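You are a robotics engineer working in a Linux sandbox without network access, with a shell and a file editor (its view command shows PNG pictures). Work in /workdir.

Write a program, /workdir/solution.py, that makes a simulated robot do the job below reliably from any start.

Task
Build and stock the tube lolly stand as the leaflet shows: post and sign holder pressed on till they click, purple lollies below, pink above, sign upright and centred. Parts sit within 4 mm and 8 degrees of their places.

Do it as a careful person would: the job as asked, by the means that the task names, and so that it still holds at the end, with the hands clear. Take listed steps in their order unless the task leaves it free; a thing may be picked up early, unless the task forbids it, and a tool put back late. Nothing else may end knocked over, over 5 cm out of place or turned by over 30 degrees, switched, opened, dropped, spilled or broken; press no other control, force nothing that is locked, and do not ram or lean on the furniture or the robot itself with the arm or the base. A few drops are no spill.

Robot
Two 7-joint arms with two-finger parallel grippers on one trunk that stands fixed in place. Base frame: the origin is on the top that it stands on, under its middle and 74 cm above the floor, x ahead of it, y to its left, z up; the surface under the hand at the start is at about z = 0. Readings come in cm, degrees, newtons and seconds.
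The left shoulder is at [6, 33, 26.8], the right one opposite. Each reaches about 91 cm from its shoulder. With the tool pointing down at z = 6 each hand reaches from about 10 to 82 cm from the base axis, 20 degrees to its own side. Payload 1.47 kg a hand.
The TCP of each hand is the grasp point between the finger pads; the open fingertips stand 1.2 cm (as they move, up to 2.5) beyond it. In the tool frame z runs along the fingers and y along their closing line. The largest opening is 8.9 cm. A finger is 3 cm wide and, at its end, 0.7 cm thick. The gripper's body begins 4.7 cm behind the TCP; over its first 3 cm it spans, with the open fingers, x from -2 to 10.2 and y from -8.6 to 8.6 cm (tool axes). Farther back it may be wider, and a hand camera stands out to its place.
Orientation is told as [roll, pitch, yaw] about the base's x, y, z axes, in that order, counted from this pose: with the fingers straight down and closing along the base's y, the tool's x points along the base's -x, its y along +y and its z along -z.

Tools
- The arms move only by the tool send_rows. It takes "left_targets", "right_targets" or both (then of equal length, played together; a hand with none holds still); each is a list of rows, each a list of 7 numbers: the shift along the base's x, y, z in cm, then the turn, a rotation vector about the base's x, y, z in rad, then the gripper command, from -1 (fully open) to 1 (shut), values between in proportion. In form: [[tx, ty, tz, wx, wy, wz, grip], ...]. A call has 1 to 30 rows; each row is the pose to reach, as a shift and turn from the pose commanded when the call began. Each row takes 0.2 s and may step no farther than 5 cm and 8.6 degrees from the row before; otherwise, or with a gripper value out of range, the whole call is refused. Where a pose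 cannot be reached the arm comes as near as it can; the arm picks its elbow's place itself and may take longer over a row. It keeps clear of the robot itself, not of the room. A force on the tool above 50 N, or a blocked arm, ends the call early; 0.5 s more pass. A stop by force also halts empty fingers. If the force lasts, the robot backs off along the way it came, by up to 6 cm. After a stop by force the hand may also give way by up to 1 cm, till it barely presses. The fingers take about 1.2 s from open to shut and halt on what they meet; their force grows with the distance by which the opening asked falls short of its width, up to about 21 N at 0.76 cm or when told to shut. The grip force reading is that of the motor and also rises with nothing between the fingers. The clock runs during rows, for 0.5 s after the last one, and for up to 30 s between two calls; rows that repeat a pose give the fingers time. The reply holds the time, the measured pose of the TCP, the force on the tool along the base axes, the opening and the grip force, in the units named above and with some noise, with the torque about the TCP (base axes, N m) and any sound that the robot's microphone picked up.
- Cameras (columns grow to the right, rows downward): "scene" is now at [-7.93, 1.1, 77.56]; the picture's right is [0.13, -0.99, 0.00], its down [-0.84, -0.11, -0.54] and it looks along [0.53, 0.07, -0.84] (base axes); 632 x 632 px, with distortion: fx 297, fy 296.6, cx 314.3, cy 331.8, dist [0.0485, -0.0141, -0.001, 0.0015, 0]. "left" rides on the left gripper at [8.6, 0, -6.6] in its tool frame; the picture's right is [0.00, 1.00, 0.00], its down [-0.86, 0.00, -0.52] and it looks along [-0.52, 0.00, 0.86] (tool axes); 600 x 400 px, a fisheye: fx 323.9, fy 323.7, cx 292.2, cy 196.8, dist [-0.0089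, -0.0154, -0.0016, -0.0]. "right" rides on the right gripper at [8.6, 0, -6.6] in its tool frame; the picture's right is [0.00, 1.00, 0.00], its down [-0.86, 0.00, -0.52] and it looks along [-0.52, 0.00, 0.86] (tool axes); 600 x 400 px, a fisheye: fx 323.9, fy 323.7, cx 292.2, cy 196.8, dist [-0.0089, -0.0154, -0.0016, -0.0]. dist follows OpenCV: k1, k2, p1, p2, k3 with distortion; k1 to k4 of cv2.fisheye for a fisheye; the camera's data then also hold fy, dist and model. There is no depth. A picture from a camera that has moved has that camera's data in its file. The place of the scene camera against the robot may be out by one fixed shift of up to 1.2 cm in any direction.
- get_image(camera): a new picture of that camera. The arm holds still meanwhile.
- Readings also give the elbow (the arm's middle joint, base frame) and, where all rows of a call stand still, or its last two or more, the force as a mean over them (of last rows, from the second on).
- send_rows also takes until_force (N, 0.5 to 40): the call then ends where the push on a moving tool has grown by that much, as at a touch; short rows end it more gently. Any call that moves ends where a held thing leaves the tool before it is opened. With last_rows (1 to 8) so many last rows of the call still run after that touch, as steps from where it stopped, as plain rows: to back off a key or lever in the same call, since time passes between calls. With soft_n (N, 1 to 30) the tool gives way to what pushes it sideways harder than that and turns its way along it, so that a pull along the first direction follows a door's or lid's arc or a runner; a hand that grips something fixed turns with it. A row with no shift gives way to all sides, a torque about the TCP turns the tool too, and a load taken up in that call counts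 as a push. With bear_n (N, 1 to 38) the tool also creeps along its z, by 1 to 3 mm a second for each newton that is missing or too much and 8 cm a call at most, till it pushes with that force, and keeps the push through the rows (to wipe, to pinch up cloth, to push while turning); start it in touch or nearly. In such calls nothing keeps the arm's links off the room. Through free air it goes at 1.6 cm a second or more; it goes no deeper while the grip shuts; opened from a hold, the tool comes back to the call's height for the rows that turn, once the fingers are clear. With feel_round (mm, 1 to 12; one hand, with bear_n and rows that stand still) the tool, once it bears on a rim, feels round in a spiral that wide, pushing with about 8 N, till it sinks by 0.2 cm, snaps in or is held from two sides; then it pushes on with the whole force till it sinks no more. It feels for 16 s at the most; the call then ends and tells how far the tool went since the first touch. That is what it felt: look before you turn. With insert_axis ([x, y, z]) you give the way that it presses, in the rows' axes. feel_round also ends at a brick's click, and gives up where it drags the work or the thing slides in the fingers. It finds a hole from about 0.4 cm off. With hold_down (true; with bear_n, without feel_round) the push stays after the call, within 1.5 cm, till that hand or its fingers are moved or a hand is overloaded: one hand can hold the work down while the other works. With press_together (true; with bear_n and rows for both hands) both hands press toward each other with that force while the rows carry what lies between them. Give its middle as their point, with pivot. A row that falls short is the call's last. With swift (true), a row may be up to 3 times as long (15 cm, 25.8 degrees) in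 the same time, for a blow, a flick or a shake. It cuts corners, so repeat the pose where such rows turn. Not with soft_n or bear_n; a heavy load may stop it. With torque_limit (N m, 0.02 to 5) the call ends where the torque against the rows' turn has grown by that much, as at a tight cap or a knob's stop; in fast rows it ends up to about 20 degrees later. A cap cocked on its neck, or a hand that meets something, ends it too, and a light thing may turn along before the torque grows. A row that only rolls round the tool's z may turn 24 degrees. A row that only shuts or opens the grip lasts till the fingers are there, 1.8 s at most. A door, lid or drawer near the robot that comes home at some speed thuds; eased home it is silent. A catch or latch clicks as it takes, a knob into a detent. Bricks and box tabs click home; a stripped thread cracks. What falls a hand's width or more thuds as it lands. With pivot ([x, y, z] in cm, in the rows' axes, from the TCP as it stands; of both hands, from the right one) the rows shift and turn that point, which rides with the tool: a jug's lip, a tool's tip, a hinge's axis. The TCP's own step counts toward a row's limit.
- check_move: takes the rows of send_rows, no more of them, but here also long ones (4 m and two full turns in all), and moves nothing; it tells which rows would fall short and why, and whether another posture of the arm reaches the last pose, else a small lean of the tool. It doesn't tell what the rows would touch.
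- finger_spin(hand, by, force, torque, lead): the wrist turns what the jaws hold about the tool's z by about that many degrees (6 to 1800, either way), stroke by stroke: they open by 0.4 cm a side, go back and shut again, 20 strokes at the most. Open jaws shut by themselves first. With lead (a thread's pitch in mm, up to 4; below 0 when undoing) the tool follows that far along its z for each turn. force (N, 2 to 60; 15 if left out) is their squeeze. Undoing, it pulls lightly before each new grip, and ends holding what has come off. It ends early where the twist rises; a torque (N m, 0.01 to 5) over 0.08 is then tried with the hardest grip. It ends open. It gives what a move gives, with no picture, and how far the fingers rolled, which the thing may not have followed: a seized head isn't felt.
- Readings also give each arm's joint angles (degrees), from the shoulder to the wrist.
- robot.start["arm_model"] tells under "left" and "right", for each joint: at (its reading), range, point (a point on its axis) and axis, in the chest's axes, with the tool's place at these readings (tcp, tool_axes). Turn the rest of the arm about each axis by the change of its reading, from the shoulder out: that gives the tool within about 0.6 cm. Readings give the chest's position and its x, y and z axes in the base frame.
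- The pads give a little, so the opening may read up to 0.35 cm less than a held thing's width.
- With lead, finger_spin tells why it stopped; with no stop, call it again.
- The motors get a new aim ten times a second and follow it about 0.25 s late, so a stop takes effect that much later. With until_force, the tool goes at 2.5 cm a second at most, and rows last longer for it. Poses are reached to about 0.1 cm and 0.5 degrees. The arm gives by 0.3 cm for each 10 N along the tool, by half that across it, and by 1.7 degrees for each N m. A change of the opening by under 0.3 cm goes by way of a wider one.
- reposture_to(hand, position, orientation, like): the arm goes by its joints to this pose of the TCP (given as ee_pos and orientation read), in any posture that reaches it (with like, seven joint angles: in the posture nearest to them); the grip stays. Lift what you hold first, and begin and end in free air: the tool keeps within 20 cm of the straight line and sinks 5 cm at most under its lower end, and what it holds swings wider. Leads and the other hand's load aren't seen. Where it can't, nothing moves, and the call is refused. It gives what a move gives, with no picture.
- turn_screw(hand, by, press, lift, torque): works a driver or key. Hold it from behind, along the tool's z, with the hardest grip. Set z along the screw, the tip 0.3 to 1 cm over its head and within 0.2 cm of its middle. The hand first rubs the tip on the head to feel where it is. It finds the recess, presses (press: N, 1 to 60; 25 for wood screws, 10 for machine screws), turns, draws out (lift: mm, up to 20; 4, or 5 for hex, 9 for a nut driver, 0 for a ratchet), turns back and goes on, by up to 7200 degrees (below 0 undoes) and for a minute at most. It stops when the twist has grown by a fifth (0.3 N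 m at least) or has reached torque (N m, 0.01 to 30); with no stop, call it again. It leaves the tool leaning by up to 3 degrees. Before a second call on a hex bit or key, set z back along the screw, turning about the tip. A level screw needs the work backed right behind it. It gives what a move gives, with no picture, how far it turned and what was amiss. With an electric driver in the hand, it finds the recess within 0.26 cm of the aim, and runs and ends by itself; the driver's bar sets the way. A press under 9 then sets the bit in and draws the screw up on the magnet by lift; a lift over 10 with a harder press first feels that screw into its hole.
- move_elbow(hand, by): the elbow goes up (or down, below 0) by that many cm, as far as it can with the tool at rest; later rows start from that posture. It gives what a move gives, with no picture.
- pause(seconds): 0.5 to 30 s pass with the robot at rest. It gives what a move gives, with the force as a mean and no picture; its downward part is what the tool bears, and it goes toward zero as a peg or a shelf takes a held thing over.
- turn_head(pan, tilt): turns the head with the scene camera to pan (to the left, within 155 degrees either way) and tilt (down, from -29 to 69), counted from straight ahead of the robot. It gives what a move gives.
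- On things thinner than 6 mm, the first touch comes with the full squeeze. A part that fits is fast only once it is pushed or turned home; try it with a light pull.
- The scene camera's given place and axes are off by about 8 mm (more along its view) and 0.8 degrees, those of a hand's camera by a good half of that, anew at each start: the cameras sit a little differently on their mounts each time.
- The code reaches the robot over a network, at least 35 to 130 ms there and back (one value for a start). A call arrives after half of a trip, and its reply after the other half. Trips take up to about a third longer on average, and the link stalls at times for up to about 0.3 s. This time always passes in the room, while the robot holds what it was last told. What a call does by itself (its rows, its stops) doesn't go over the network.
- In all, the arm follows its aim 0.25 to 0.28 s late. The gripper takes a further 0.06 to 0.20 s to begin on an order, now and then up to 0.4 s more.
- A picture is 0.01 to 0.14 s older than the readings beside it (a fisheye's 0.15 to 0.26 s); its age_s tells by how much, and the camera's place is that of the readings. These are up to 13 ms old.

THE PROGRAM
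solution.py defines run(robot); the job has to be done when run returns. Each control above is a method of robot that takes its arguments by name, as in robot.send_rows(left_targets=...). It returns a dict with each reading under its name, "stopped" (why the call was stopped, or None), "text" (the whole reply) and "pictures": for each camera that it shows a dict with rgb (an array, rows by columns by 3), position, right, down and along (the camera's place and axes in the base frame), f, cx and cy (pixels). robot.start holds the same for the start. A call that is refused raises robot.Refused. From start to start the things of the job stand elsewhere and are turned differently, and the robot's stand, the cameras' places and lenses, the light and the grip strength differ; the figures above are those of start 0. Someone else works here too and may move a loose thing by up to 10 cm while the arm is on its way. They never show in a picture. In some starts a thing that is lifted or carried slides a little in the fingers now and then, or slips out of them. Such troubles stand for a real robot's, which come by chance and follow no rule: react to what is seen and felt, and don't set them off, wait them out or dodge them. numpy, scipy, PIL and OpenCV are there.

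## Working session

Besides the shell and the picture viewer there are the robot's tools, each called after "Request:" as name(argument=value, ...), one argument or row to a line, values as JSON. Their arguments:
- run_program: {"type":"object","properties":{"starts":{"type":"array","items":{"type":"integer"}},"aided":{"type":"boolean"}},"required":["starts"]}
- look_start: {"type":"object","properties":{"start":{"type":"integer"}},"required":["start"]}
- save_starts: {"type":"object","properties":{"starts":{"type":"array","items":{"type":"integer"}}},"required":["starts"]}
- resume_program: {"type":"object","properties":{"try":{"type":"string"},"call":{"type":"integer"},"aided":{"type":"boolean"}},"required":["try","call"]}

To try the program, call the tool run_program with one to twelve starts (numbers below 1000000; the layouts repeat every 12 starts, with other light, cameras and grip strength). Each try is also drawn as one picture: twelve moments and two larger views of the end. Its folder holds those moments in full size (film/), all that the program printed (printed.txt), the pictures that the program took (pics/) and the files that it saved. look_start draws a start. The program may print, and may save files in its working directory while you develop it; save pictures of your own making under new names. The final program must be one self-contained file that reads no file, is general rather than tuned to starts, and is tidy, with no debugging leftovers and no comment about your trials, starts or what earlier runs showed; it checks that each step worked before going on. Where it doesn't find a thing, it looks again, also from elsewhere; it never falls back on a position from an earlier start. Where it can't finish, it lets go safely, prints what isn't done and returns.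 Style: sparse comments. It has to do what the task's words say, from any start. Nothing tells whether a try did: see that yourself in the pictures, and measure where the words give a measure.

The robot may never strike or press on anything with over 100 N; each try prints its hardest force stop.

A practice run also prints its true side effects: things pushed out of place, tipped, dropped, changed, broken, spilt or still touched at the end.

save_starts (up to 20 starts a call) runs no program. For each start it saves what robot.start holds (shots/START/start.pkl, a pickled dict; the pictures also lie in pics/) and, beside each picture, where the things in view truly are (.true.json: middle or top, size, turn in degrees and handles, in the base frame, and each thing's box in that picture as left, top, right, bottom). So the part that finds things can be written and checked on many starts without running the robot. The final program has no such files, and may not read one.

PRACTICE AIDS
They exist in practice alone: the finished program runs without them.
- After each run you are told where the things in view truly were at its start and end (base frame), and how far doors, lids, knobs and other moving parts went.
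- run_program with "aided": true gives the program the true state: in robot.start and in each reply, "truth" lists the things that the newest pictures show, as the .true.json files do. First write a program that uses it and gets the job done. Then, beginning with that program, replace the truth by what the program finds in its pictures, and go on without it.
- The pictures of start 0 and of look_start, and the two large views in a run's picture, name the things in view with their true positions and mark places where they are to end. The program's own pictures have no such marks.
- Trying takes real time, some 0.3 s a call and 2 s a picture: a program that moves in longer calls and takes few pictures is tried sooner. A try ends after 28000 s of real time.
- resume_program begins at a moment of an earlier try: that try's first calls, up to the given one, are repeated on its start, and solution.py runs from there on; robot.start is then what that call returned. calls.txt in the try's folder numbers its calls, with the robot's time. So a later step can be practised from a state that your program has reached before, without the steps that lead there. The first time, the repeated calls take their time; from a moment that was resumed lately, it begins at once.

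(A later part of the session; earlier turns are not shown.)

```bash
cd /workdir; cat src/f_plan.py src/d_motion.py src/b_parts.py; cat dev/rec.py dev/calls.py
```

```text
# ---------------------------------------------------------------- choosing grasps

# Height of the gripped spot, how far the fingertips go past it, the width there, and how the jaws stand to the part.
ACROSS, SIDEWAYS, ENDWISE = np.eye(3), turn("z", 90), turn("x", 90)
GRIPS = {
    "post": [(12.2, 1.3, 0.83, ACROSS), (8.6, 1.0, 2.06, ACROSS), (8.6, 1.0, 2.06, SIDEWAYS)],
    "tier": [(1.9, 0.8, 2.05, ACROSS)],
    "holder": [(6.9, 1.3, 1.4, ACROSS), (6.9, 1.3, 4.0, SIDEWAYS)],
    "sign": [(7.6, 1.4, 0.3, ACROSS)],
} | dict.fromkeys(LOLLIES, [(6.6, 1.3, 2.12, ACROSS)])
LYING_GRIPS = {
    "post": [(height, 1.0, 2.06, turn("z", yaw)) for height in (8.6, 5.0) for yaw in range(0, 180, 30)],
    "holder": [(3.9, 0.6, 1.3, SIDEWAYS), (3.9, 0.6, 1.3, ACROSS), (0.9, 0.6, 2.05, SIDEWAYS), (0.9, 0.6, 1.6, ACROSS)],
} | dict.fromkeys(LOLLIES, [(4.0, 1.3, 2.12, ACROSS), (1.2, 1.3, 2.12, ACROSS), (4.0, 0.9, 8.0, ENDWISE)])


class Grasp:
    """A way for one arm to take a part: the tool's pose in the part's frame, and the openings."""

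    def __init__(self, arm, kind, grip, pitch, depth, cost, aside=0.0):
        height, _, self.width, jaws = grip
        axes = jaws @ tool_axes(0, pitch)
        self.arm, self.kind, self.cost = arm, kind, cost
        self.pose = frame(height * UP + axes[:, 2] * (depth - fingertip(self.width)) + aside * np.sign(pitch) * jaws[:, 0], axes)
        self.opening = min(self.width + (0.6 if kind == "tier" else 0.9 if aside else 1.6), Arm.WIDEST)


def grasps_of(arm, part):
    """A lying part is gripped aslant so that it can be stood up, or else from above."""
    kind, lying = part.kind, lean_of(part.pose) > 30
    for rank, grip in enumerate(GRIPS[kind] + LYING_GRIPS.get(kind, []) * int(lying)):
        if not lying:
            for pitch in (0, -15, 15, -30, 30, -45, 45, -60, 60):
                for less, aside in ((0, 0), (0.6, 0), (0.3, 0.8))[:3 if pitch else 2]:
                    cost = abs(pitch) / 15 + 0.2 * (pitch > 0) + 3 * rank + 2 * less + 3 * aside
                    yield Grasp(arm, kind, grip, pitch, grip[1] - less, cost, aside)
        elif grip[3] is ENDWISE:
            yield Grasp(arm, kind, grip, 0, grip[1], 12)
        else:
            for pitch, bite in itertools.product((-45, 45, -30, 30, -60, 60, -90, 90, -120, 120), (1.3, 0.85, 0.55)):
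                depth = (bite - 1.5 * abs(np.cos(np.radians(pitch)))) / abs(np.sin(np.radians(pitch)))
                yield Grasp(arm, kind, grip, pitch, depth, abs(abs(pitch) - 45) / 30 + min(rank, 2) + 3 * (1.3 - bite))


def likenesses(kind):
    """Turns that leave a part as it is."""
    return [upright(0, 0, 0, yaw) for yaw in range(0, 360, 15 if kind in LOLLIES else 180)]


def pose_costs(arm, poses, width, opening, but):
    """What speaks against each tool pose: little room on the way in and out, joints near their limits, or a failure there."""
    balls = gripper_balls(opening)
    costs = np.full(len(poses), np.inf)
    gaps = np.array([8.0 * (p[2, 2] < -0.2 and (apply(p, balls[:, :3])[:, 2] - 1.25 * balls[:, 3]).min() > -0.05) for p in poses])
    own = [s for part in but for s in part.solids()]
    for by, jaws in ((0, balls), (0, gripper_balls(width)), (2, balls), (5, balls)):
        alive = np.nonzero(gaps > 0.25)[0]
        if len(alive):
            gaps[alive] = np.minimum(gaps[alive], arm.tool_gap([backed(poses[i], by) for i in alive], jaws, but, -8))
    alive = [i for i in np.nonzero(gaps > 0.25)[0]
             if least_gap(own, apply(poses[i], balls[:, :3])[None], balls[:, 3] + 0.3 * (balls[:, 3] > 0.9))[0] > 0.05]
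    if len(alive):
        ways = [[poses[i], backed(poses[i], 7), shifted(poses[i], 7 * UP)] for i in alive]
        q, fine = arm.chain.solve(ways)
        room = arm.link_gap(q, balls, arm.other.aside()).reshape(-1, 3).min(1)
        q, fine = q.reshape(-1, 3, 7), fine.reshape(-1, 3).all(1)
        fine &= (room > 0.1) & (np.ptp(q, axis=1).max(1) < 45)
        slack = np.minimum(q - arm.chain.limits[:, 0], arm.chain.limits[:, 1] - q).min((1, 2))
        roll, wrist = np.abs(q[..., 6]).max(1), np.abs(q[..., 5]).min(1)
        strain = ramp(-slack, -15, -5) + 2 * ramp(roll, 140, 170) + roll / 400 + 2 * ramp(-wrist, -30, -8)
        strain += 3 * ramp(np.abs(q[:, 0, 0]), 100, 140)
        strain += [6 * sum(np.less(gap(poses[i], failed), (8, 25)).all() for failed in arm.shunned) for i in alive]
        crowding = 4 * ramp(-gaps[alive], -1.5, -0.25) + ramp(-gaps[alive], -4, -1.5) + 2 * ramp(-room, -4, -0.5) + 4 * ramp(-room, -1, 0)
        stretch = np.linalg.norm([poses[i][:2, 3] - arm.chain.shoulder[:2] for i in alive], axis=1)
        across = -np.sign(arm.chain.shoulder[1]) * np.array([poses[i][1, 3] for i in alive])
        costs[alive] = np.where(fine, strain + crowding + 2 * ramp(stretch, 45, 75) + 3 * ramp(across, 3, 33), np.inf)
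    return costs


def best_turn(arm, kind, places, in_part, width, opening, but):
    """The cheapest of the tool poses that hold a part at one of `places`: its cost, and the part's pose."""
    turned = [place @ same for place in places for same in likenesses(kind)]
    costs = pose_costs(arm, [t @ in_part for t in turned], width, opening, but)
    return costs.min(), turned[costs.argmin()]


def plan_grasp(arms, part, goals, support=(), least=np.inf):
    """The grasp that suits both where a part is and where it has to go, if there is one that costs less than `least`."""
    best = None
    for grasp in sorted((g for arm in arms for g in grasps_of(arm, part)), key=lambda g: g.cost):
        if grasp.cost >= least:
            break
        cost, source = best_turn(grasp.arm, part.kind, [part.pose], grasp.pose, grasp.width, grasp.opening, [part])
        if grasp.cost + cost < least:
            cost += best_turn(grasp.arm, part.kind, goals, grasp.pose, grasp.width, grasp.width + 0.8, [part, *support])[0]
            if grasp.cost + cost < least:
                best, least = grasp, grasp.cost + cost
                best.part, best.source, best.total = part, source, least
    return best


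def choose_viewpoint(arm, target, wishes, but=()):
    """Of the wishes (cost, yaw, pitch, distance), the best free pose with a clear sight of the target."""
    wishes = np.array(wishes, float)
    poses = np.array([viewpoint(target, *w[1:]) for w in wishes])
    balls = arm.hand_balls()
    q, fine = arm.chain.solve(poses)
    room = np.minimum(arm.tool_gap(poses, balls), arm.link_gap(q, balls))
    eyes = poses[:, :3, :3] @ CAMERA_AT + poses[:, :3, 3]
    sight = target + unit(eyes - target)[:, None] * np.linspace(3.0, wishes[:, 3] - 6, 12).T[..., None]
    centres, radii = arm.other.body()
    clear = (cdist(sight.reshape(-1, 3), centres) - radii).min(1).reshape(len(q), -1).min(1)
    clear = np.minimum(clear, least_gap(arm.table.solids(but) + arm.table.columns + TRUNK, sight, np.zeros(12)))
    costs = wishes[:, 0] + 4 * ramp(-clear, -1.2, 0) + 2 * ramp(-room, -4, -2) + np.abs(q - arm.joints).max(1) / 250
    costs += 2 * ramp(-np.abs(q[:, 5]), -25, -8)
    return [poses[i] for i in np.argsort(costs) if fine[i] and room[i] > 2][:3]

# ---------------------------------------------------------------- robot model

CAMERA_AT = np.array([8.6, 0.0, -6.6])
CAMERA_PITCH = 31.2


def tool_axes(yaw, pitch=0.0):
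    """Tool whose camera faces `yaw`; a positive pitch swings the fingers back towards the camera."""
    return turn("z", yaw) @ turn("y", pitch) @ TOOL_DOWN


def viewpoint(target, yaw, pitch, distance):
    """Tool pose from which the hand camera has `target` in the middle of its picture."""
    axes = tool_axes(yaw, pitch)
    along = axes @ turn("y", -CAMERA_PITCH)[:, 2]
    return frame(np.asarray(target, float) - distance * along - axes @ CAMERA_AT, axes)


def fingertip(width):
    """How far the fingertips stand beyond the TCP."""
    return np.sqrt(5.5 ** 2 - (width / 2 - 0.9) ** 2) - 3.0


def gripper_balls(width):
    """The gripper as balls (x, y, z, radius) in the tool frame."""
    tip, half = fingertip(width), width / 2
    knee = np.array([np.interp(width, [0, 4.5, 8.9], v) for v in ([4.4, 6.4, 7.8], [-4.2, -5.1, -6.6])])
    root = np.array([half + 1.1, tip - 4.5])
    balls = []
    for side in (-1, 1):
        balls += [(x, side * (half + 0.35), tip - z, 0.36) for x in (-1.2, -0.6, 0, 0.6, 1.2) for z in (0.35, 0.9)]
        balls += [(x, side * (half + 0.65), tip - z, 0.68) for x in (-0.95, 0, 0.95) for z in (1.65, 2.6, 3.6)]
        for t in np.linspace(0, 1, 5):
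            y, z = root + t * (knee - root)
            balls += [(x * (1 - t), side * y, z, 0.95) for x in (-0.7, 0.7)]
    balls += [(x, y, -6.0, 1.5) for x in (-1, 1) for y in (-4, -2, 0, 2, 4)]
    balls += [(0, y, -8.8, 3.2) for y in (-2.4, 0, 2.4)]
    balls += [(0, y, -12.5, 3.9) for y in (-1.4, 1.4)]
    balls += [(0, 0, -17, 5.2), (-3.8, 0, -9, 2.3), (-3.8, 0, -11, 2.3), (6, 0, -10.5, 1.5)]
    balls += [(9.0, y, -7.8, 2.1) for y in (-0.8, 0.8)]
    return np.array(balls)


class Chain:
    """Kinematics of one arm, for batches of joint angles in degrees."""

    # Balls round the right arm's links when it points straight up: link, place from the shoulder, radius.
    LINKS = np.array(
        [(1, 0, 0, 0, 5.5), (2, 0, 7, 0, 5.3), (2, 0, 8, 6, 4.7), (2, 0, 6.5, 12, 4.9), (2, 0, 1.5, 14, 5),
         (2, 0, 0, 19, 4.8), (3, 2, 0, 24, 5), (3, 5.2, 0, 29.3, 5.5), (4, 5.2, -7, 29.3, 5.2), (4, 2, -8, 35, 4.5),
         (4, -1, -6.5, 40, 4.7), (4, -2.5, -1.5, 42, 4.8), (4, -2.5, 0, 47, 4.5), (5, -2.5, 0, 52, 4.5),
         (5, -2.5, 3, 57, 4.6), (5, -2.5, 5.5, 63.5, 4.6), (6, -2.5, -1, 63.5, 4.8), (6, -10.1, 0, 62, 4.8),
         (6, -10.1, 0, 67, 4.5)])

    def __init__(self, start, hand):
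        model, chest = start["arm_model"][hand], np.array(start["chest position"], float)
        self.at, self.limits = np.array(model["at"], float), np.array(model["range"], float)
        self.points, self.axes = np.array(model["point"]) + chest, unit(np.array(model["axis"], float))
        self.cross = np.array([np.cross(np.eye(3), a) for a in self.axes])
        self.tool = frame(np.array(model["tcp"]) + chest, Rotation.from_matrix(np.array(model["tool_axes"]).T).as_matrix())
        self.shoulder, self.sense = self.points[0], np.sign(self.axes[0, 2])
        stretched = self.links(np.zeros((1, 7)))[0]
        self.ball_link = self.LINKS[:, 0].astype(int) - 1
        self.ball_at = np.array([inverse(stretched[j]) @ np.r_[self.shoulder + b[1:4] * (1, self.sense, 1), 1]
                                 for j, b in zip(self.ball_link, self.LINKS)])

    def links(self, q):
        angle = np.radians(q - self.at)[..., None, None]
        rotation = np.eye(3) + np.sin(angle) * self.cross + (1 - np.cos(angle)) * (self.cross @ self.cross)
        m = np.zeros((len(q), 7, 4, 4))
        m[..., :3, :3], m[..., 3, 3] = rotation, 1
        m[..., :3, 3] = self.points - np.einsum("njab,jb->nja", rotation, self.points)
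        for j in range(1, 7):
            m[:, j] = m[:, j - 1] @ m[:, j]
        return m

    def forward(self, q):
        return self.links(np.atleast_2d(q))[:, 6] @ self.tool

    def balls(self, q, tool_balls):
        """Centres of the links' balls and of the balls that ride on the tool."""
        m = self.links(q)
        tool = m[:, 6] @ self.tool
        return (np.einsum("nbij,bj->nbi", m[:, self.ball_link], self.ball_at)[..., :3],
                np.einsum("nij,bj->nbi", tool[:, :3, :3], tool_balls[:, :3]) + tool[:, None, :3, 3])

    def solve(self, poses, seed=None):
        """Elbow-up joint angles for tool poses, and which of them are reached inside the limits."""
        poses = np.asarray(poses).reshape(-1, 4, 4)
        if seed is None:
            q = np.tile([0.0, -10, 0, 110, 0, 70, 0], (len(poses), 1))
            wrist = poses[:, :3, 3] - 22 * poses[:, :3, 2] - self.shoulder
            q[:, 0] = self.sense * np.degrees(np.arctan2(wrist[:, 1], wrist[:, 0]))
            spin = np.swapaxes(self.forward(q)[:, :3, :3], 1, 2) @ poses[:, :3, :3]
            roll = np.arctan2(spin[:, 1, 0] - spin[:, 0, 1], spin[:, 0, 0] + spin[:, 1, 1])
            q[:, 6] = np.degrees(roll) * np.sign(self.axes[6] @ self.tool[:3, 2])
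        else:
            q = np.broadcast_to(seed, (len(poses), 7)).copy()
        miss, busy = np.ones(len(q)), np.arange(len(q))
        for _ in range(40):
            m = self.links(q[busy])
            tool = m[:, 6] @ self.tool
            error = np.c_[(poses[busy, :3, 3] - tool[:, :3, 3]) / 30,
                          rotvec(poses[busy, :3, :3] @ np.swapaxes(tool[:, :3, :3], 1, 2))]
            axes = np.einsum("njab,jb->nja", m[..., :3, :3], self.axes)
            pivots = np.einsum("njab,jb->nja", m[..., :3, :3], self.points) + m[..., :3, 3]
            jac = np.concatenate([np.cross(axes, tool[:, None, :3, 3] - pivots) / 30, axes], 2)
            if seed is None:
                jac[:, 2] = 0
            step = jac @ np.linalg.solve(np.swapaxes(jac, 1, 2) @ jac + 2e-4 * np.eye(6), error[..., None])
            step = np.degrees(step[..., 0])
            miss[busy] = np.linalg.norm(error, axis=1)
            q[busy] += step * np.minimum(1, 25 / (np.abs(step).max(1, keepdims=True) + 1e-9))
            busy = busy[miss[busy] > 3e-4]
            if not len(busy):
                break
        if seed is None:
            q[:, [0, 4, 6]] = wrap(q[:, [0, 4, 6]])
        inside = ((q > self.limits[:, 0] + 5) & (q < self.limits[:, 1] - 5)).all(1)
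        return q, inside & (miss < 2e-3)


# ---------------------------------------------------------------- the things

LOLLIES = ("purple", "pink")
FIXTURES = ("leaflet", "tray", "block")
STOCK = {"leaflet": 1, "foot": 1, "tier": 1, "post": 1, "sign": 1, "tray": 2, "block": 1, "purple": 4, "pink": 4, "holder": 1}
FOOT_CUPS = [6.6 * turn("z", a)[:2, 0] for a in (0, 90, 180, 270)]
TIER_CUPS = [4.1 * turn("z", a)[:2, 0] for a in (45, 135, 225, 315)]


def cups(places, bottom, top):
    return [s for x, y in places
            for s in (cylinder(1.41, bottom, top, "teal", x, y), cylinder(1.2, top, top + 0.004, "hole", x, y))]


def lolly(colour, wrapper=None):
    return [cylinder(1.07, 5.25, 8.0, colour, bevel=0.07), cylinder(1.07, 0.0, 5.25, wrapper)]


SHAPES = {
    "foot": [cylinder(8.5, 0, 1.8, "teal"), box(2.64, 2.23, 1.8, 3.8, "teal"), box(1.68, 1.18, 3.8, 3.804, "hole")]
    + cups(FOOT_CUPS, 1.8, 3.2),
    "tier": [cylinder(5.66, 0, 0.4, "teal"), box(2.46, 2.05, 0.4, 2.4, "teal"), box(1.34, 0.88, 2.4, 2.404, "hole")]
    + cups(TIER_CUPS, 0.4, 1.8),
    "post": [box(1.6, 1.1, 0, 1.8, "teal"), cylinder(1.2, 1.8, 2.7, "teal"), cylinder(1.03, 2.7, 10.3, "teal"),
             cylinder(1.3, 10.3, 10.6, "teal"), box(1.25, 0.83, 10.6, 14.65, "teal")],
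    "holder": [box(2.0, 1.6, 0, 1.97, "cream"), cylinder(0.6, 1.97, 5.8, "cream"), box(4.0, 1.18, 5.8, 7.8, "cream")],
    "sign": [box(11, 0.004, *span, "teal", y=y) for span in ((4.02, 9), (0, 2.0)) for y in (-0.15, 0.15)] + [box(11, 0.296, 0, 9)],
    "purple": lolly("purple"),
    "pink": lolly("pink"),
    "leaflet": [Solid(frame((7.0, 0, 13.3), turn("y", 27.8)), (0.15, 21, 15), False, "paper")],
    "tray": [box(13.75, 13.75, 0, 0.4, "wood")]
    + [box(13.75, 0.4, 0.4, 2.2, "wood", y=6.68).moved(upright(0, 0, 0, yaw)) for yaw in (0, 90, 180, 270)],
    "block": [box(13, 6, 0, 0.8, "wood"), box(3.7, 3.3, 0.8, 2.6, "wood", x=-3.5), box(1.2, 0.8, 0.8, 2.3, "wood", x=3.5)],
    "rest": [box(8, 5, 0, 0.6, "wood"), box(8, 2.0, 0.6, 2.0, "wood")],
    "unseen": [box(200, 200, 0, 17), box(60, 200, 0, 27, x=76)],
}
SHAPES |= {kind + " plate": SHAPES[kind][:1] for kind in ("foot", "tier")} | {"held " + kind: lolly(kind, "any") for kind in LOLLIES}


@functools.cache
def outline_points(kind):
    points = np.vstack([s.edges(np.array([40.0, 3, 5]), 1.5)[0] for s in SHAPES[kind] if s.paint != "hole"])
    return points[np.unique(np.round(points / 0.8), axis=0, return_index=True)[1]]


class Part:
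    def __init__(self, kind, pose, seat=None):
        self.kind, self.pose, self.seat, self.lost = kind, pose, seat, False

    def solids(self):
        return [s.moved(self.pose) for s in SHAPES[self.kind] if s.paint != "hole"]


TRUNK = [cylinder(4.8, 0, 5.5), cylinder(3.6, 5.5, 9), box(17.5, 5.4, 8.6, 11, x=-1.9),
         rod((-1, 0, 10), (-13, 0, 70), 2.0), box(14, 16, 66, 86, x=-10)]


def finger_solids(tool, width):
    tip, half = fingertip(width), width / 2
    return [s.moved(tool) for side in (-1, 1) for s in (
        box(3.1, 0.7, tip - 4.3, tip, y=side * (half + 0.35)),
        box(2.0, 0.6, tip - 4.3, tip - 1.0, y=side * (half + 1.0)),
        box(2.8, 2.0, tip - 5.6, tip - 3.7, y=side * (half + 1.0)),
        box(2.8, 5.0, -6.5, tip - 4.9, y=side * (half + 2.5)))]



# ---- development recorder
import pickle as _pk, traceback as _tb
np.set_printoptions(precision=2,suppress=True,linewidth=200)
_KN={'foot':'weighted stand foot','tier':'upper tier','sign':'stand sign','post':'stand post','holder':'sign holder','purple':'purple tube lolly','pink':'pink tube lolly','leaflet':'leaflet','tray':'lolly tray','block':'parts block','rest':'sign rest'}
_HT={'foot':1.9,'tier':1.2,'sign':4.5,'post':7.35,'holder':3.9,'purple':4,'pink':4,'tray':1.1,'block':1.3,'rest':1}
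_OUT=[];_LIMIT=900
def _say(*a): _OUT.append('%4d '%(len(REC.log)-1)+' '.join(str(x) for x in a))
def _err(kind,pose,last=2):
    c=apply(pose,(9.65,0,13.3) if kind=='leaflet' else (0,0,_HT[kind]))
    T=[t for tr in REC.truths[:-last-1:-1] for t in tr if _KN[kind] in t['name']]
    if not T: return str(c)
    t=min(T,key=lambda t:np.linalg.norm(c-t['centre']))
    return 'err'+str(np.r_[c-t['centre'],0 if kind in LOLLIES else wrap(yaw_of(pose)-t['yaw']+(90 if kind=='leaflet' else 0),90 if kind=='tray' else 180),lean_of(pose)-t['tilt']])
class _Rec:
    def __init__(s, robot):
        s._r=robot; s.start=robot.start; s.Refused=robot.Refused; s.log=[('start',{},robot.start)]; s.truths=[];s.fits=[];s.marks=[]
    def __getattr__(s,name):
        f=getattr(s._r,name)
        def call(**k):
            if len(s.log)>_LIMIT: raise RuntimeError('call limit')
            try: r=f(**k)
            except s.Refused as e:
                s.log.append((name,k,str(e))); _say('  [refused %s: %s]'%(name,str(e)[:200])); raise
            s.log.append((name,k,r))
            if name=='get_image': s.truths.append(r.get('truth') or [])
            extra=[l for l in r['text'].split('\n') if not l.startswith(('left','right','chest','head','clock','taken','truth'))]
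            extra=[l.replace('stopped in row 3 ','').replace('; the commanded pose is now the measured one','') for l in extra if 'as much as was asked' not in l and 'every row is' not in l]
            if extra: _say('  [%s %s]'%(name,extra))
            return r
        return call
_fit_part=fit_part
def fit_part(views,kind,*a,**k):
    f=_fit_part(views,kind,*a,**k);REC.fits.append((kind.replace('held ',''),f.support,np.array(f.each),f.count,f.pose));del REC.fits[:-30];return f
def _last(kind,pose):
    F=[f for f in REC.fits if f[0]==kind and np.allclose(f[4],pose)] or [f for f in REC.fits if f[0]==kind]
    return 'sup %s n%d'%(F[-1][2],F[-1][3]) if F else ''
def _wrap(cls,name,after,before=None):
    raw=cls.__dict__[name];f=raw.__func__ if isinstance(raw,staticmethod) else raw
    def g(*a,**k):
        b=before(*a,**k) if before else None
        try: r=f(*a,**k)
        except Setback as e: _say('  !',name,e);raise
        after(r,b,*a,**k);return r
    setattr(cls,name,staticmethod(g) if isinstance(raw,staticmethod) else g)
def _mark(j,tag): REC.marks.append((len(REC.log)-1,tag,[(p.kind,p.pose,bool(p.seat),p.lost) for p in j.table.parts],{a.hand:(a.camera.mount,a.held and (a.held.kind,a.hold)) for a in j.arms}))
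def _stock(r,b,j,views):
    _mark(j,'stock')
    _say('STOCK',len(views),'views; edges',j.table.bounds,[np.r_[a.camera.mount[:3,3],np.degrees(rotvec(a.camera.mount[:3,:3]))] for a in j.arms] if not b else '')
    for p in j.table.parts:
        e=_err(p.kind,p.pose,len(views)+8)
        if not e.startswith('err') or np.abs(np.array(e[4:-1].split(),float)*(1,1,1,.06,.06)).max()>(1.2 if p.kind=='leaflet' else .25) or lean_of(p.pose)>3: _say('     ',p.kind,'seated'*bool(p.seat),p.pose[:3,3],'lean %.0f'%lean_of(p.pose),e)
    _say('      missing',[k for k,n in STOCK.items() if len(j.table.all(k))<n],'empty',len(j.empty_seats()))
_wrap(Job,'take_stock',_stock,lambda j,v:j.calibrated)
def _pick0(j,g): _say('PICK',g.kind,g.arm.hand,g.source[:3,3],'lean %.0f cost %.1f pitch %.0f'%(lean_of(g.source),g.total,lean_of(g.pose@frame(rotation=TOOL_DOWN))))
def _pick1(r,b,j,g): _mark(j,'picked');_say('   picked',r,'w',g.arm.width)
_wrap(Job,'pick',_pick1,_pick0)
def _shut(a):
    F=REC.fits[-1];F=max([f for f in REC.fits[-9:] if f[0]=='post'],key=lambda f:f[1]) if F[0]=='post' else F
    _say('   hover',_err(F[0],F[4],3),'sup',F[2],'n',F[3])
_wrap(Arm,'shut',lambda *a:None,_shut)
def _base(r,b,j,views):
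    for p,q in b: _say('   base',p.kind,_err(p.kind,p.pose),_last(p.kind,np.eye(4)),'moved %.2f %.1f'%gap(q,p.pose))
_wrap(Job,'sight_stand',_base,lambda j,v:[(p,p.pose) for p in j.table.parts if p.kind=='foot' or p.kind=='tier' and p.seat])
_wrap(Job,'centre_sign',lambda r,b,j,a,s,g:[_say('   signfit',_err('sign',f[4]),apply(inverse(s.pose)@f[4],4.5*UP),lean_of(f[4]),f[2]) for f in REC.fits],lambda *a:REC.fits.clear())
def _hold(r,b,j,a,views):
    _mark(j,'hold');d=a.hold@inverse(b)
    _say('   hold',_err(a.held.kind,a.held.pose),_last(a.held.kind,a.held.pose),'tip moved',(a.hold-b)[:3,3],'swing %.1f'%np.degrees(rotvec(d[:3,:3])[1]))
_wrap(Job,'sight_hold',_hold,lambda j,a,v:a.hold)
_wrap(Job,'push_home',lambda r,b,j,a,s:_say('   push',r,'off',(a.held.pose-s.pose)[:3,3],'F',a.reading('contact_force')))
def _place(r,b,j,a,s): _mark(j,'placed');_say('   placed',r,'seat'*bool(b.seat),_err(b.kind,b.pose),_last(b.kind,b.pose))
_wrap(Job,'place',_place,lambda j,a,s:a.held)
_wrap(Job,'call_witness',lambda r,b,j,a,s:r or _say('   no witness'))
_run=run
def run(robot):
    global REC
    REC=_Rec(robot); t=time.time(); c=time.process_time()
    try: _run(REC)
    except Exception: _say(_tb.format_exc());print(_tb.format_exc().strip().split('\n')[-1])
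    finally:
        if type(robot).__name__!='Replay':
            open('dev.txt','w').write('\n'.join(_OUT)+'\n')
            for n,k,r in REC.log:
                for p in (r.get('pictures') or {}).values() if isinstance(r,dict) else (): p.pop('rgb',None)
            _pk.dump(REC.log,open('log.pkl','wb'));_pk.dump(REC.marks,open('marks.pkl','wb'))
        print('calls %d, real %.0f s, cpu %.0f s'%(len(REC.log),time.time()-t,time.process_time()-c))
import pickle,numpy as np,sys
log=pickle.load(open('/workdir/runs/%s/log.pkl'%sys.argv[1],'rb'))
for i in range(int(sys.argv[2]),int(sys.argv[3])):
    n,k,r=log[i];h=k.get('hand') or k.get('camera') or [x for x in ('left','right') if x+'_targets' in k][0]
    a={a:np.round(b,1).tolist() for a,b in k.items() if a in('position','orientation','like','until_force')}
    if n=='send_rows': a['rows']=(len(k[h+'_targets']),np.round(k[h+'_targets'][-1],2).tolist())
    print(i,n[:6],h,a,r if isinstance(r,str) else (r[h+'_ee_pos'],r[h+'_joint angles'] if 'q' in sys.argv else r[h+'_contact_force'],r[h+'_width'],(r['stopped'] or '')[:30]) if h+'_ee_pos' in r else '')
```

```bash
cd /workdir; cat src/c_vision.py src/c_zsearch.py
```

```text
# ---------------------------------------------------------------- pictures

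def ramp(x, low, high):
    return np.clip((x - low) / (high - low), 0, 1)


def sample(image, uv):
    flat = np.asarray(uv, np.float32).reshape(-1, uv.shape[-2], 2)
    return cv2.remap(image, flat, None, cv2.INTER_LINEAR, borderMode=cv2.BORDER_CONSTANT)


class Camera:
    """What a run learns about one hand camera: the error of its mount and the table's colour in it."""

    def __init__(self):
        self.mount, self.tints = np.eye(4), []


class View:
    """A fisheye picture with its camera's place."""

    def __init__(self, picture, camera, screens):
        axes = np.array([picture[k] for k in ("right", "down", "along")], float).T
        self.told = frame(picture["position"], Rotation.from_matrix(axes).as_matrix())
        self.focal, self.centre = np.array([picture["f"], picture["fy"]]), np.array([picture["cx"], picture["cy"]])
        self.lens, self.camera, self.screens = [float(k) for k in picture["dist"][:4]], camera, screens
        self.rgb = np.asarray(picture["rgb"])[..., :3]
        self.size = np.array(self.rgb.shape[1::-1])
        self.cache = {}

    @property
    def pose(self):
        return self.told @ self.camera.mount

    def bend(self, angle):
        a, k = np.minimum(angle, 1.3) ** 2, self.lens
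        return 1 + a * (k[0] + a * (k[1] + a * (k[2] + a * k[3])))

    def pixels(self, local):
        radius = np.hypot(local[..., 0], local[..., 1]) + 1e-6
        angle = np.arctan2(radius, local[..., 2])
        scale = (angle * self.bend(angle) / radius)[..., None]
        return local[..., :2] * scale * self.focal.astype(local.dtype) + self.centre.astype(local.dtype)

    def project(self, points):
        return self.pixels(apply(inverse(self.pose), points))

    def rays(self, uv):
        m = (np.asarray(uv, float) - self.centre) / self.focal
        angle = bent = np.linalg.norm(m, axis=-1) + 1e-9
        for _ in range(5):
            angle = bent / self.bend(angle)
        return np.concatenate([m * (np.sin(angle) / bent)[..., None], np.cos(angle)[..., None]], -1) @ self.pose[:3, :3].T

    def shows(self, uv, border=4):
        return ((uv > border) & (uv < self.size - 1 - border)).all(-1) & (np.linalg.norm(uv - self.centre, axis=-1) < 315)

    def kept(self, name, make):
        if name not in self.cache:
            self.cache[name] = make()
        return self.cache[name]

    def sharp(self):
        return self.kept("sharp", lambda: cv2.GaussianBlur(self.rgb.astype(np.float32), (0, 0), 0.7))

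    def raw_tint(self):
        """Log of red over green, of blue over green, and of green."""
        def make():
            c = np.log(cv2.GaussianBlur(self.rgb.astype(np.float32), (0, 0), 1.0) + 4)
            return np.dstack([c[..., 0] - c[..., 1], c[..., 2] - c[..., 1], c[..., 1]])
        return self.kept("raw", make)

    def tint(self):
        return self.raw_tint() - np.median(self.camera.tints, 0).astype(np.float32)

    def learn_table(self):
        grid = np.mgrid[0:60:2, -44:56:2, 0:1].reshape(3, -1).T
        uv = self.project(grid)
        self.camera.tints.append(np.median(sample(self.raw_tint(), uv[self.shows(uv)])[0], 0))

    def colour(self, paint):
        """How much each pixel looks like that paint, from 0 to 1."""
        def make():
            red, blue, light = self.tint().transpose(2, 0, 1)
            lit = ramp(light, -2.4, -1.9)
            if paint == "teal":
                return ramp(-red, 0.12, 0.4) * ramp(-np.abs(blue - 0.03), -0.4, -0.25) * lit
            if paint in ("purple", "pink"):
                hue = np.degrees(np.arctan2(blue, red))
                fit = ramp(hue, 41, 48) * ramp(-hue, -95, -80) if paint == "purple" else ramp(-hue, -47, -40) * ramp(hue, 10, 20)
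                return fit * ramp(np.hypot(red, blue), 0.22, 0.5) * lit
            if paint == "wood":
                return ramp(red, 0.08, 0.16) * ramp(-blue, 0.06, 0.14) * ramp(-red, -0.6, -0.45) * lit
            if paint == "paper":
                return ramp(blue - red, 0.05, 0.11) * ramp(light, -1.0, -0.7) * ramp(-np.hypot(red, blue), -0.36, -0.28)
            if paint == "wrapper":
                return ramp(blue + red, 0.03, 0.2) * ramp(blue, -0.04, 0.0) * lit
            plain = ((np.abs(red) < 0.09) & (np.abs(blue) < 0.12) & (light > -1)).astype(np.float32)
            yellow = cv2.GaussianBlur(-blue - red, (0, 0), 1.0)
            yellow, bright = (x - cv2.blur(x * plain, (81, 81)) / (cv2.blur(plain, (81, 81)) + 0.05) for x in (yellow, light))
            yellow += 0.06 * ramp(bright, 0.07, 0.35)
            return ramp(yellow, 0.025, 0.08) * ramp(-np.abs(red - 0.02), -0.15, -0.09) * ramp(-blue, 0.01, 0.05) * ramp(light, -1.3, -1)
        return self.kept(paint, lambda: make().astype(np.float32))

    def open_pixels(self):
        """1 where neither the fingers nor the robot's columns are in the picture."""
        def make():
            uv = np.mgrid[0:self.size[1]:4, 0:self.size[0]:4][::-1].transpose(1, 2, 0) + 1.5
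            rays, free = self.rays(uv).reshape(-1, 3), self.shows(uv, 0)
            for solid in in_line(self.screens, self.pose[:3, 3], rays):
                free &= np.isinf(solid.hit(self.pose[:3, 3], rays, 0.25)).reshape(free.shape)
            return cv2.resize(free.astype(np.float32), tuple(self.size))
        return self.kept("open", make)


# ---------------------------------------------------------------- fitting shapes to edges

class Edges:
    """The edges that a part should show in a view, and where the picture has them."""

    def __init__(self, view, kind, pose, reach, others=()):
        self.view, eye = view, view.pose[:3, 3]
        own = [s.moved(pose) for s in SHAPES[kind]]
        spacing = round(max(np.linalg.norm(own[0].centre - eye) / 70, 0.04 * own[0].half.max(), 0.2), 1)
        points, tangents, bevelled = (np.vstack(a) for a in zip(*(s.edges(eye, spacing) for s in own if s.paint or kind in LOLLIES)))
        ranges, sight = np.linalg.norm(points - eye, axis=1), unit(points - eye)
        solids = own + in_line(others, eye, sight)
        seen = view.shows(view.project(points), reach + 3) & (np.abs((tangents * sight).sum(1)) < 0.97)
        for solid in solids:
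            if solid.paint != "hole":
                seen &= solid.hit(eye, sight, -0.02) > ranges - 0.05
        for screen in in_line(view.screens, eye, sight):
            seen &= screen.hit(eye, sight, 0.08 + reach * 0.01) > ranges - 0.05
        points, tangents, bevelled, sight = points[seen], tangents[seen], bevelled[seen], sight[seen]

        # What lies just to either side of each edge tells whether it shows, and how.
        across = unit(np.cross(tangents, sight))
        beside = unit(np.vstack([points - 0.05 * across, points + 0.05 * across]) - eye)
        index, upness = (a.reshape(2, -1) for a in first_hit(solids, eye, beside))
        paint = np.array([s.paint or "" for s in solids] + [""])[index]
        shade = np.where(paint == "hole", -2, upness)
        paint = np.where(paint == "hole", "teal", paint)
        mine = (index >= 0) & (index < len(own))
        telling = np.where(mine.all(0) | (mine & (paint != "")).any(0), mine & (paint != ""), mine[::-1] & (paint == "teal"))
        outline = paint[0] != paint[1]
        crease = ~outline & np.isin(paint[0], ("teal", "cream")) & (np.abs(shade[0] - shade[1]) > 0.45)
        flip = np.where(outline, ~telling[0], shade[1] > shade[0])
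        keep = telling.any(0) & (outline | crease)

        points, across = bevelled[keep], (across * np.where(flip, -1, 1)[:, None])[keep]
        self.local, self.outline = apply(inverse(pose), points), outline[keep]
        self.expected = view.project(points)
        along = unit(view.project(points + 0.01 * tangents[keep]) - self.expected)
        self.normal = along[:, ::-1] * (1, -1)
        self.normal *= np.sign(((view.project(points + 0.01 * across) - self.expected) * self.normal).sum(1))[:, None]
        self.weight, self.found = np.zeros(len(points)), self.expected
        if len(points):
            self.search(np.where(flip, paint[1], paint[0])[keep], reach)

    def search(self, paints, reach):
        step = 0.5 if reach < 8 else 1.0
        offsets = np.arange(-reach - 2, reach + 2.01, step)
        uv = self.expected[:, None] + offsets[:, None] * self.normal[:, None]
        along = self.normal[:, None, ::-1] * (1, -1)
        rgb = sum(sample(self.view.sharp(), uv + k * along) for k in (-1, 0, 1)) / 3
        slope = np.gradient(rgb, step, axis=1) / (rgb.mean((1, 2), keepdims=True) + 10)
        strength = np.where(self.outline[:, None], np.linalg.norm(slope, axis=2) / 1.7, -slope.mean(2))
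        gate = np.ones_like(strength)
        for paint in set(paints) - {"any"}:
            rows = paints == paint
            image = self.view.colour(paint)
            inner, outer = (sample(image, uv[rows] + k * self.normal[rows, None]) for k in (-2.5, 2.5))
            floor = 0.15 * (paint == "cream")
            gate[rows] = np.maximum(np.where(self.outline[rows, None], inner - 0.8 * outer, inner), floor)
        merit = np.sqrt(np.clip(strength, 0, 0.25)) * gate * np.exp(-0.7 * (offsets / reach) ** 2)
        peak = (strength[:, 1:-1] >= strength[:, :-2]) & (strength[:, 1:-1] > strength[:, 2:])
        merit = merit[:, 1:-1] * peak * (np.abs(offsets[1:-1]) <= reach)
        i, j = np.arange(len(merit)), merit.argmax(1) + 1
        a, b, c = strength[i, j - 1], strength[i, j], strength[i, j + 1]
        offset = offsets[j] + step * np.clip((a - c) / (2 * (a - 2 * b + c) - 1e-9), -0.5, 0.5)
        self.found = self.expected + offset[:, None] * self.normal
        self.weight = ramp(b, 0.012, 0.05) * ramp(gate[i, j], 0.05, 0.5) * (merit.max(1) > 0)

    def misfit(self, pose, eye):
        uv = self.view.pixels(apply(inverse(eye) @ pose, self.local))
        return ((uv - self.found) * self.normal).sum(1)


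class Fit:
    """Robust least squares of edge misfits. `scene(x)` lists (view, camera pose, kind, part pose)."""

    def __init__(self, scene, spread, reaches, others=(), on_round=None):
        spread = np.append(spread, 0.4)  # the last unknown is by how many pixels blur swells an outline
        x = np.zeros(len(spread))
        for reach in reaches:
            if on_round:
                on_round(x[:-1])
            edges = [Edges(view, kind, pose, reach, others) for view, _, kind, pose in scene(x[:-1])]
            trust = np.concatenate([e.weight for e in edges])
            outline = np.concatenate([e.outline for e in edges])

            def misfit(y):
                return np.concatenate([e.misfit(pose, eye) for e, (_, eye, _, pose) in zip(edges, scene(y[:-1]))]) + y[-1] * outline

            r = misfit(x)
            jac = np.column_stack([(misfit(x + 1e-3 * d) - r) / 1e-3 for d in np.eye(len(x))])
            start, noise = x.copy(), max(1.0, reach / 2.5)
            for soft in np.geomspace(reach, max(0.5, reach / 5), 5):
                w = trust / (1 + ((r + jac @ (x - start)) / soft) ** 2) / noise ** 2
                info = jac.T @ (jac * w[:, None]) + np.diag(spread ** -2.0)
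                x = start - np.linalg.solve(info, jac.T @ (w * r) + start / spread ** 2)
        agree = trust * np.exp(-0.5 * (misfit(x) / 1.0) ** 2)
        cuts = np.cumsum([len(e.weight) for e in edges])[:-1]
        self.x, self.error = x[:-1], np.sqrt(np.diag(np.linalg.inv(info)))[:-1]
        self.count, self.agreeing = len(agree), agree.sum()
        self.support = self.agreeing / max(self.count, 25)
        self.each = [a.sum() / max(len(a), 15) for a in np.split(agree, cuts)]
        self.edges = edges


def middle_of(kind):
    """The middle of what is seen best of a part."""
    return np.mean([s.pose[:3, 3] for s in SHAPES[kind] if s.paint], 0)


def fit_part(views, kind, pose, spread, reaches, others=(), about=None):
    """Refine a pose. `spread` is the doubt about shifts (cm) and turns (degrees) in the frame `about`."""
    about = pose @ frame(middle_of(kind)) if about is None else about
    spread = np.array(spread, float)
    free, rest, eyes = spread > 0, inverse(about) @ pose, [v.pose for v in views]

    def place(x):
        full = np.zeros(6)
        full[free] = x
        return about @ twist(full) @ rest

    def scene(x):
        placed = place(x)
        return [(view, eye, kind, placed) for view, eye in zip(views, eyes)]

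    fit = Fit(scene, spread[free], reaches, others)
    fit.pose = place(fit.x)
    return fit


def views_of(views, point, most=6):
    """The views that show a point best."""
    def clear(view):
        uv = view.project(point)
        return view.shows(uv, 15) and sample(view.open_pixels(), uv[None])[0, 0] > 0.5
    return sorted(filter(clear, views), key=lambda v: np.linalg.norm(v.pose[:3, 3] - point))[:most]


def table_edge(views, side):
    """The y at which the first long line runs along the table on one side, or None."""
    ys, xs = side * np.arange(44, 80, 0.5), np.arange(14, 56, 1.0)
    grid = np.stack(np.broadcast_arrays(xs, ys[:, None], 0.0), -1)
    steps, counts = np.zeros((len(ys) - 2, len(xs))), np.full((len(ys) - 2, len(xs)), 1e-3)
    for view in views:
        uv = view.project(grid)
        light = sample(view.raw_tint()[..., 2], uv)
        seen = (sample(view.open_pixels(), uv) > 0.99) & (np.abs(view.pose[1, 3] - ys[:, None]) < 45)
        seen = seen[2:] & seen[:-2]
        steps += np.abs(light[2:] - light[:-2]) * seen
        counts += seen
    lines = np.nonzero(np.percentile(steps / counts, 35, axis=1) > 0.07)[0]
    return ys[lines[0] + 1] if len(lines) else None


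# ---------------------------------------------------------------- finding things

def silhouette(view, solids, grow=2):
    mask = np.zeros(view.size[::-1], np.uint8)
    for solid in solids:
        uv = view.project(solid.edges(view.pose[:3, 3], 2.5)[0])
        if view.shows(uv, -30).any():
            cv2.fillConvexPoly(mask, cv2.convexHull(np.round(uv).astype(np.int32)), 1)
    return cv2.dilate(mask, np.ones((2 * grow + 1,) * 2, np.uint8))


@functools.cache
def probes(kind, count=90):
    """Points inside a part's main paint, and points a little outside it."""
    solids = [s for s in SHAPES[kind] if s.paint == SHAPES[kind][0].paint]
    if kind == "sign":
        solids = [box(11, 0.3, 4, 9), box(11, 0.3, 0, 2)]
    span = np.array([s.pose[:3, 3] + k * (np.abs(s.pose[:3, :3]) @ s.half + 2) for s in solids for k in (-1, 1)])
    points = np.random.default_rng(0).uniform(span.min(0), span.max(0), (30000, 3))
    away = distance_to(solids, points)
    inside, around = points[away < 0][:count], points[(away > 0.9) & (away < 1.8)]
    if kind in ("foot", "tier", "tray", "block"):
        inside, around = points[(away < 0) & (points[:, 2] < 1.8)][:count], around[(around[:, 2] > 0) & (around[:, 2] < 1)]
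    elif kind in ("sign", "leaflet"):
        around = around[np.abs(solids[0].local(around)[:, np.argmin(solids[0].half)]) < 0.5]
    return inside[np.argsort(inside[:, 2])], around[:count]


def rests(kind, fallen):
    """The ways a part may stand, or lie when it has fallen."""
    def turned(poses, period, step):
        return [upright(0, 0, 0, yaw) @ pose for pose in poses for yaw in range(0, period, step)]

    def lying(height, roll=0, slope=0):
        return frame((0, 0, height), turn("y", 90 - slope) @ turn("z", roll))

    if kind == "holder":
        return turned([frame((0, 0, 0.3))], 180, 20) + turned(
            [lying(0.8, 90, -2), lying(1.6, 90, -8), lying(0.8, 90, 15), lying(2.6, 90), lying(1.0, 0, 9), lying(2.0)], 360, 12)
    if kind in LOLLIES:
        return turned([lying(z, 0, slope) for z, slope in ((1.1, 0), (1.3, 15), (3.6, -20), (2.9, 0))], 360, 15) if fallen \
            else [frame((0, 0, z)) for z in (0.2, 1.8)]
    if kind == "post":
        return turned([lying(z, 0, slope) for z, slope in ((1.2, 0), (0.8, 10), (3.2, -10), (3, 0), (1, 25), (6, -22))], 360, 8) \
            if fallen else [frame((0, 0, 0.8))]
    if kind == "sign":
        leaning = [frame((0, 0, z), turn("x", lean)) for z, lean in ((0.2, 90), (2.2, 90), (0.2, 75), (2.4, 104), (0.2, 55), (0.2, 35))]
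        return turned(leaning, 360, 8) if fallen else turned([frame((0, 0, 0.6))], 180, 6)
    if kind == "tier" and fallen:
        return turned([frame((0, 0, 5.7 * np.sin(np.radians(lean))), turn("y", lean)) for lean in (12, 25, 45)], 360, 20) \
            + [frame((0, 0, 2.2)), frame((0, 0, 2.4), turn("y", 180))]
    if kind == "leaflet":
        return [upright(0, 0, 0, yaw) for yaw in range(-15, 16, 3)]
    return turned([np.eye(4)], {"tray": 90, "block": 360}.get(kind, 1), 10)


def floor_under(point, solids):
    """Height of what a thing at this point stands on."""
    start = point + 0.5 * UP
    drops = [s.hit(start, -UP[None])[0] for s in solids]
    return max([0.0] + [start[2] - d for d in drops if d > 0])


def refit(views, kind, pose, others, doubt=0.5, reaches=(9, 5, 3, 2)):
    """A part that stands stays on its floor; one that leans or lies may be anyhow."""
    spin = 0 if kind in LOLLIES else 15
    if lean_of(pose) > 1:
        fit = fit_part(views, kind, pose, doubt * np.array([1, 1, 1, 15, 15, spin]), reaches, others)
        fit.pose = shifted(fit.pose, max(0.0, -apply(fit.pose, outline_points(kind))[:, 2].min()) * UP)
        return fit
    height = pose[2, 3] if kind in ("post", "sign") else floor_under(pose[:3, 3], others)
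    return fit_part(views, kind, upright(*pose[:2, 3], height, yaw_of(pose)), doubt * np.array([1, 1, 0, 0, 0, spin]), reaches, others)


def news(fit, views, part, others):
    """A part keeps its known pose unless the fit suits the views clearly better."""
    known = fit_part(views, part.kind, part.pose, np.zeros(6), (2,), others)
    return fit.pose if fit.support > 1.25 * known.support + 0.03 else part.pose


def best_spin(views, kind, pose, others):
    """Fit a part whose turn about its own axis is not known well."""
    def best(start, yaws, reaches):
        return max((refit(views, kind, start @ upright(0, 0, 0, yaw), others, 0.4, reaches) for yaw in yaws), key=lambda f: f.agreeing)

    if kind == "leaflet":
        return refit(views, kind, pose, others, 1.5, (24, 12, 6, 3))
    if kind == "post":
        return best(refit(views, kind, pose, others).pose, range(-80, 81, 20), (4, 2))
    if kind in ("foot", "tier"):
        plate = refit(views, kind + " plate", pose, others).pose
        return best(best(plate, range(-40, 41, 10), (5, 2)).pose, (0, 90), (2,))
    return refit(views, kind, pose, others)


def wrapper_seen(views, pose):
    """How well the views show a lolly's printed wrapper where the pose puts it."""
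    points = apply(pose, [(x, 0.5 * y, z) for z in np.arange(0.8, 4.3, 0.4) for x in (-0.4, 0.4) for y in (-1, 0, 1)])
    return np.mean([sample(v.colour("wrapper"), v.project(points)).mean() for v in views])


class Search:
    """Finds parts by the share of the views that see their paint in each half-centimetre cell."""

    CELL = 0.5

    def __init__(self, views, low, high):
        self.views, self.corner = views, np.r_[low, 0.25]
        self.size = (*np.ceil((np.asarray(high) - low) / self.CELL).astype(int), 32)

    def maps(self):
        """The pixel of each cell in each view."""
        cells = np.indices(self.size, np.float32).reshape(3, self.size[0], -1).transpose(1, 2, 0)
        cells = cells * np.float32(self.CELL) + self.corner.astype(np.float32)
        backs = [inverse(view.pose).astype(np.float32) for view in self.views]
        return [np.round(v.pixels(cells @ b[:3, :3].T + b[:3, 3])).astype(np.int16) for v, b in zip(self.views, backs)]

    def share(self, paint, known):
        """Pixels that known things of that paint account for have no vote."""
        total = np.zeros((*self.maps[0].shape[:2], 2), np.float32)
        for view, uv in zip(self.views, self.maps):
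            spare = 1 - silhouette(view, [s for s in known if s.paint in (paint, "paper", None if paint == "cream" else paint)])
            beside_fingers = ramp(view.tint()[..., 2], -1.6, -1.2) * (paint not in ("paper", "cream"))
            vote = view.colour(paint) * np.maximum(view.open_pixels(), beside_fingers) * spare
            ballots = np.dstack([vote, np.maximum(vote, view.open_pixels() * np.maximum(spare, 0.15))])
            total += cv2.remap(ballots.astype(np.float32), uv, None, cv2.INTER_NEAREST)
        return (total[..., 0] / (total[..., 1] + 0.7)).reshape(self.size)

    def guesses(self, kind, share, poses, most):
        """Each pose, slid over the table, is scored by its paint inside less its paint around."""
        inside, around = probes(kind)
        anchor = inside[np.linalg.norm(inside - inside.mean(0) - 0.3 * UP, axis=1).argmin()]
        seeds_at = [np.argwhere(share[:, :, level] > 0.2) for level in range(self.size[2])]
        found = []
        for pose in poses:
            origin = apply(pose, anchor)
            seeds = seeds_at[int(np.clip(round((origin[2] - self.corner[2]) / self.CELL), 0, self.size[2] - 1))]
            score = np.zeros(len(seeds))
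            for points, sign in ((inside, 1), (around, -1)):
                cells = np.round((apply(pose, points) - (*origin[:2], self.corner[2])) / self.CELL).astype(int)
                cells = cells[(cells[:, 2] >= 0) & (cells[:, 2] < self.size[2])]
                i, j = (np.clip(seeds[:, None, k] + cells[:, k], 0, self.size[k] - 1) for k in (0, 1))
                score += sign * share[i, j, cells[:, 2]].sum(1) / max(len(cells), 1)
            for k in np.argsort(-score)[:3 if len(poses) > 20 else 100]:
                if score[k] > 0.1:
                    found.append((score[k], shifted(pose, (*(seeds[k] * self.CELL + self.corner[:2] - origin[:2]), 0))))
        found = sorted(found, key=lambda f: -f[0])[:600]
        if kind in LOLLIES and len(poses) > 20:
            found = sorted(((s + wrapper_seen(self.views_of(kind, p), p) - 0.2, p) for s, p in found[:100] if self.views_of(kind, p)),
                           key=lambda f: -f[0])
        chosen = []
        for score, pose in found:
            if score > 0.6 * found[0][0] and len(chosen) < most and all(differ(kind, pose, other, 1.2, 20) for _, other in chosen):
                chosen.append((score, pose))
        return chosen

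    def views_of(self, kind, pose):
        return self.views if kind == "leaflet" else views_of(self.views, apply(pose, middle_of(kind)), 5)

    def find(self, kind, known):
        """The fit that best accounts for paint that the known things leave over, or None."""
        share, fits = self.share(SHAPES[kind][0].paint, known), []
        for fallen in (False, True) if kind in ("tier", "post", "sign", *LOLLIES) else (False,):
            for score, pose in self.guesses(kind, share, rests(kind, fallen), 8 if fallen or kind == "holder" else 3):
                views = self.views_of(kind, pose)
                if len(views) > 1:
                    fit = best_spin(views, kind, pose, known)
                    fit.merit = fit.agreeing / (fit.count + 60) + 0.5 * score
                    if kind in FIXTURES or sorted(fit.each)[-2] > 0.1:
                        fits.append(fit)
            if any(f.support > 0.45 for f in fits):
                break
        return max((f for f in fits if f.support > (0.1 if kind in FIXTURES else 0.25)), key=lambda f: f.merit, default=None)


def differ(kind, a, b, distance, degrees):
    """Whether two poses of a part are apart by more than that, its symmetry aside."""
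    turned = a[:3, :3].T @ b[:3, :3]
    spin = 0 if kind in LOLLIES else abs(wrap(yaw_of(turned), 180))
    return np.linalg.norm(apply(a, middle_of(kind)) - apply(b, middle_of(kind))) > distance or max(lean_of(turned), spin) > degrees


def calibrate(views, parts, reaches, others=()):
    """Fit the cameras' mounts together with the places of parts that stand flat."""
    cameras = list(dict.fromkeys(v.camera for v in views))
    mounts = [c.mount for c in cameras]
    pairs = [(v, i) for i, part in enumerate(parts) for c in cameras
             for v in views_of([v for v in views if v.camera is c], part.pose[:3, 3], 9)]

    def unpack(x):
        return ({c: m @ twist(x[6 * i:6 * i + 6]) for i, (c, m) in enumerate(zip(cameras, mounts))},
                [p.pose @ upright(a, b, 0, yaw) for p, (a, b, yaw) in zip(parts, x[6 * len(cameras):].reshape(-1, 3))])

    def scene(x):
        mount, poses = unpack(x)
        return [(v, v.told @ mount[v.camera], parts[i].kind, poses[i]) for v, i in pairs]

    def adopt(x):
        for camera, mount in unpack(x)[0].items():
            camera.mount = mount

    fit = Fit(scene, [0.4, 0.4, 0.4, 0.6, 0.6, 0.6] * len(cameras) + [1, 1, 5] * len(parts), reaches, others, adopt)
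    adopt(fit.x)
    for part, pose in zip(parts, unpack(fit.x)[1]):
        part.pose = pose
    return fit
```

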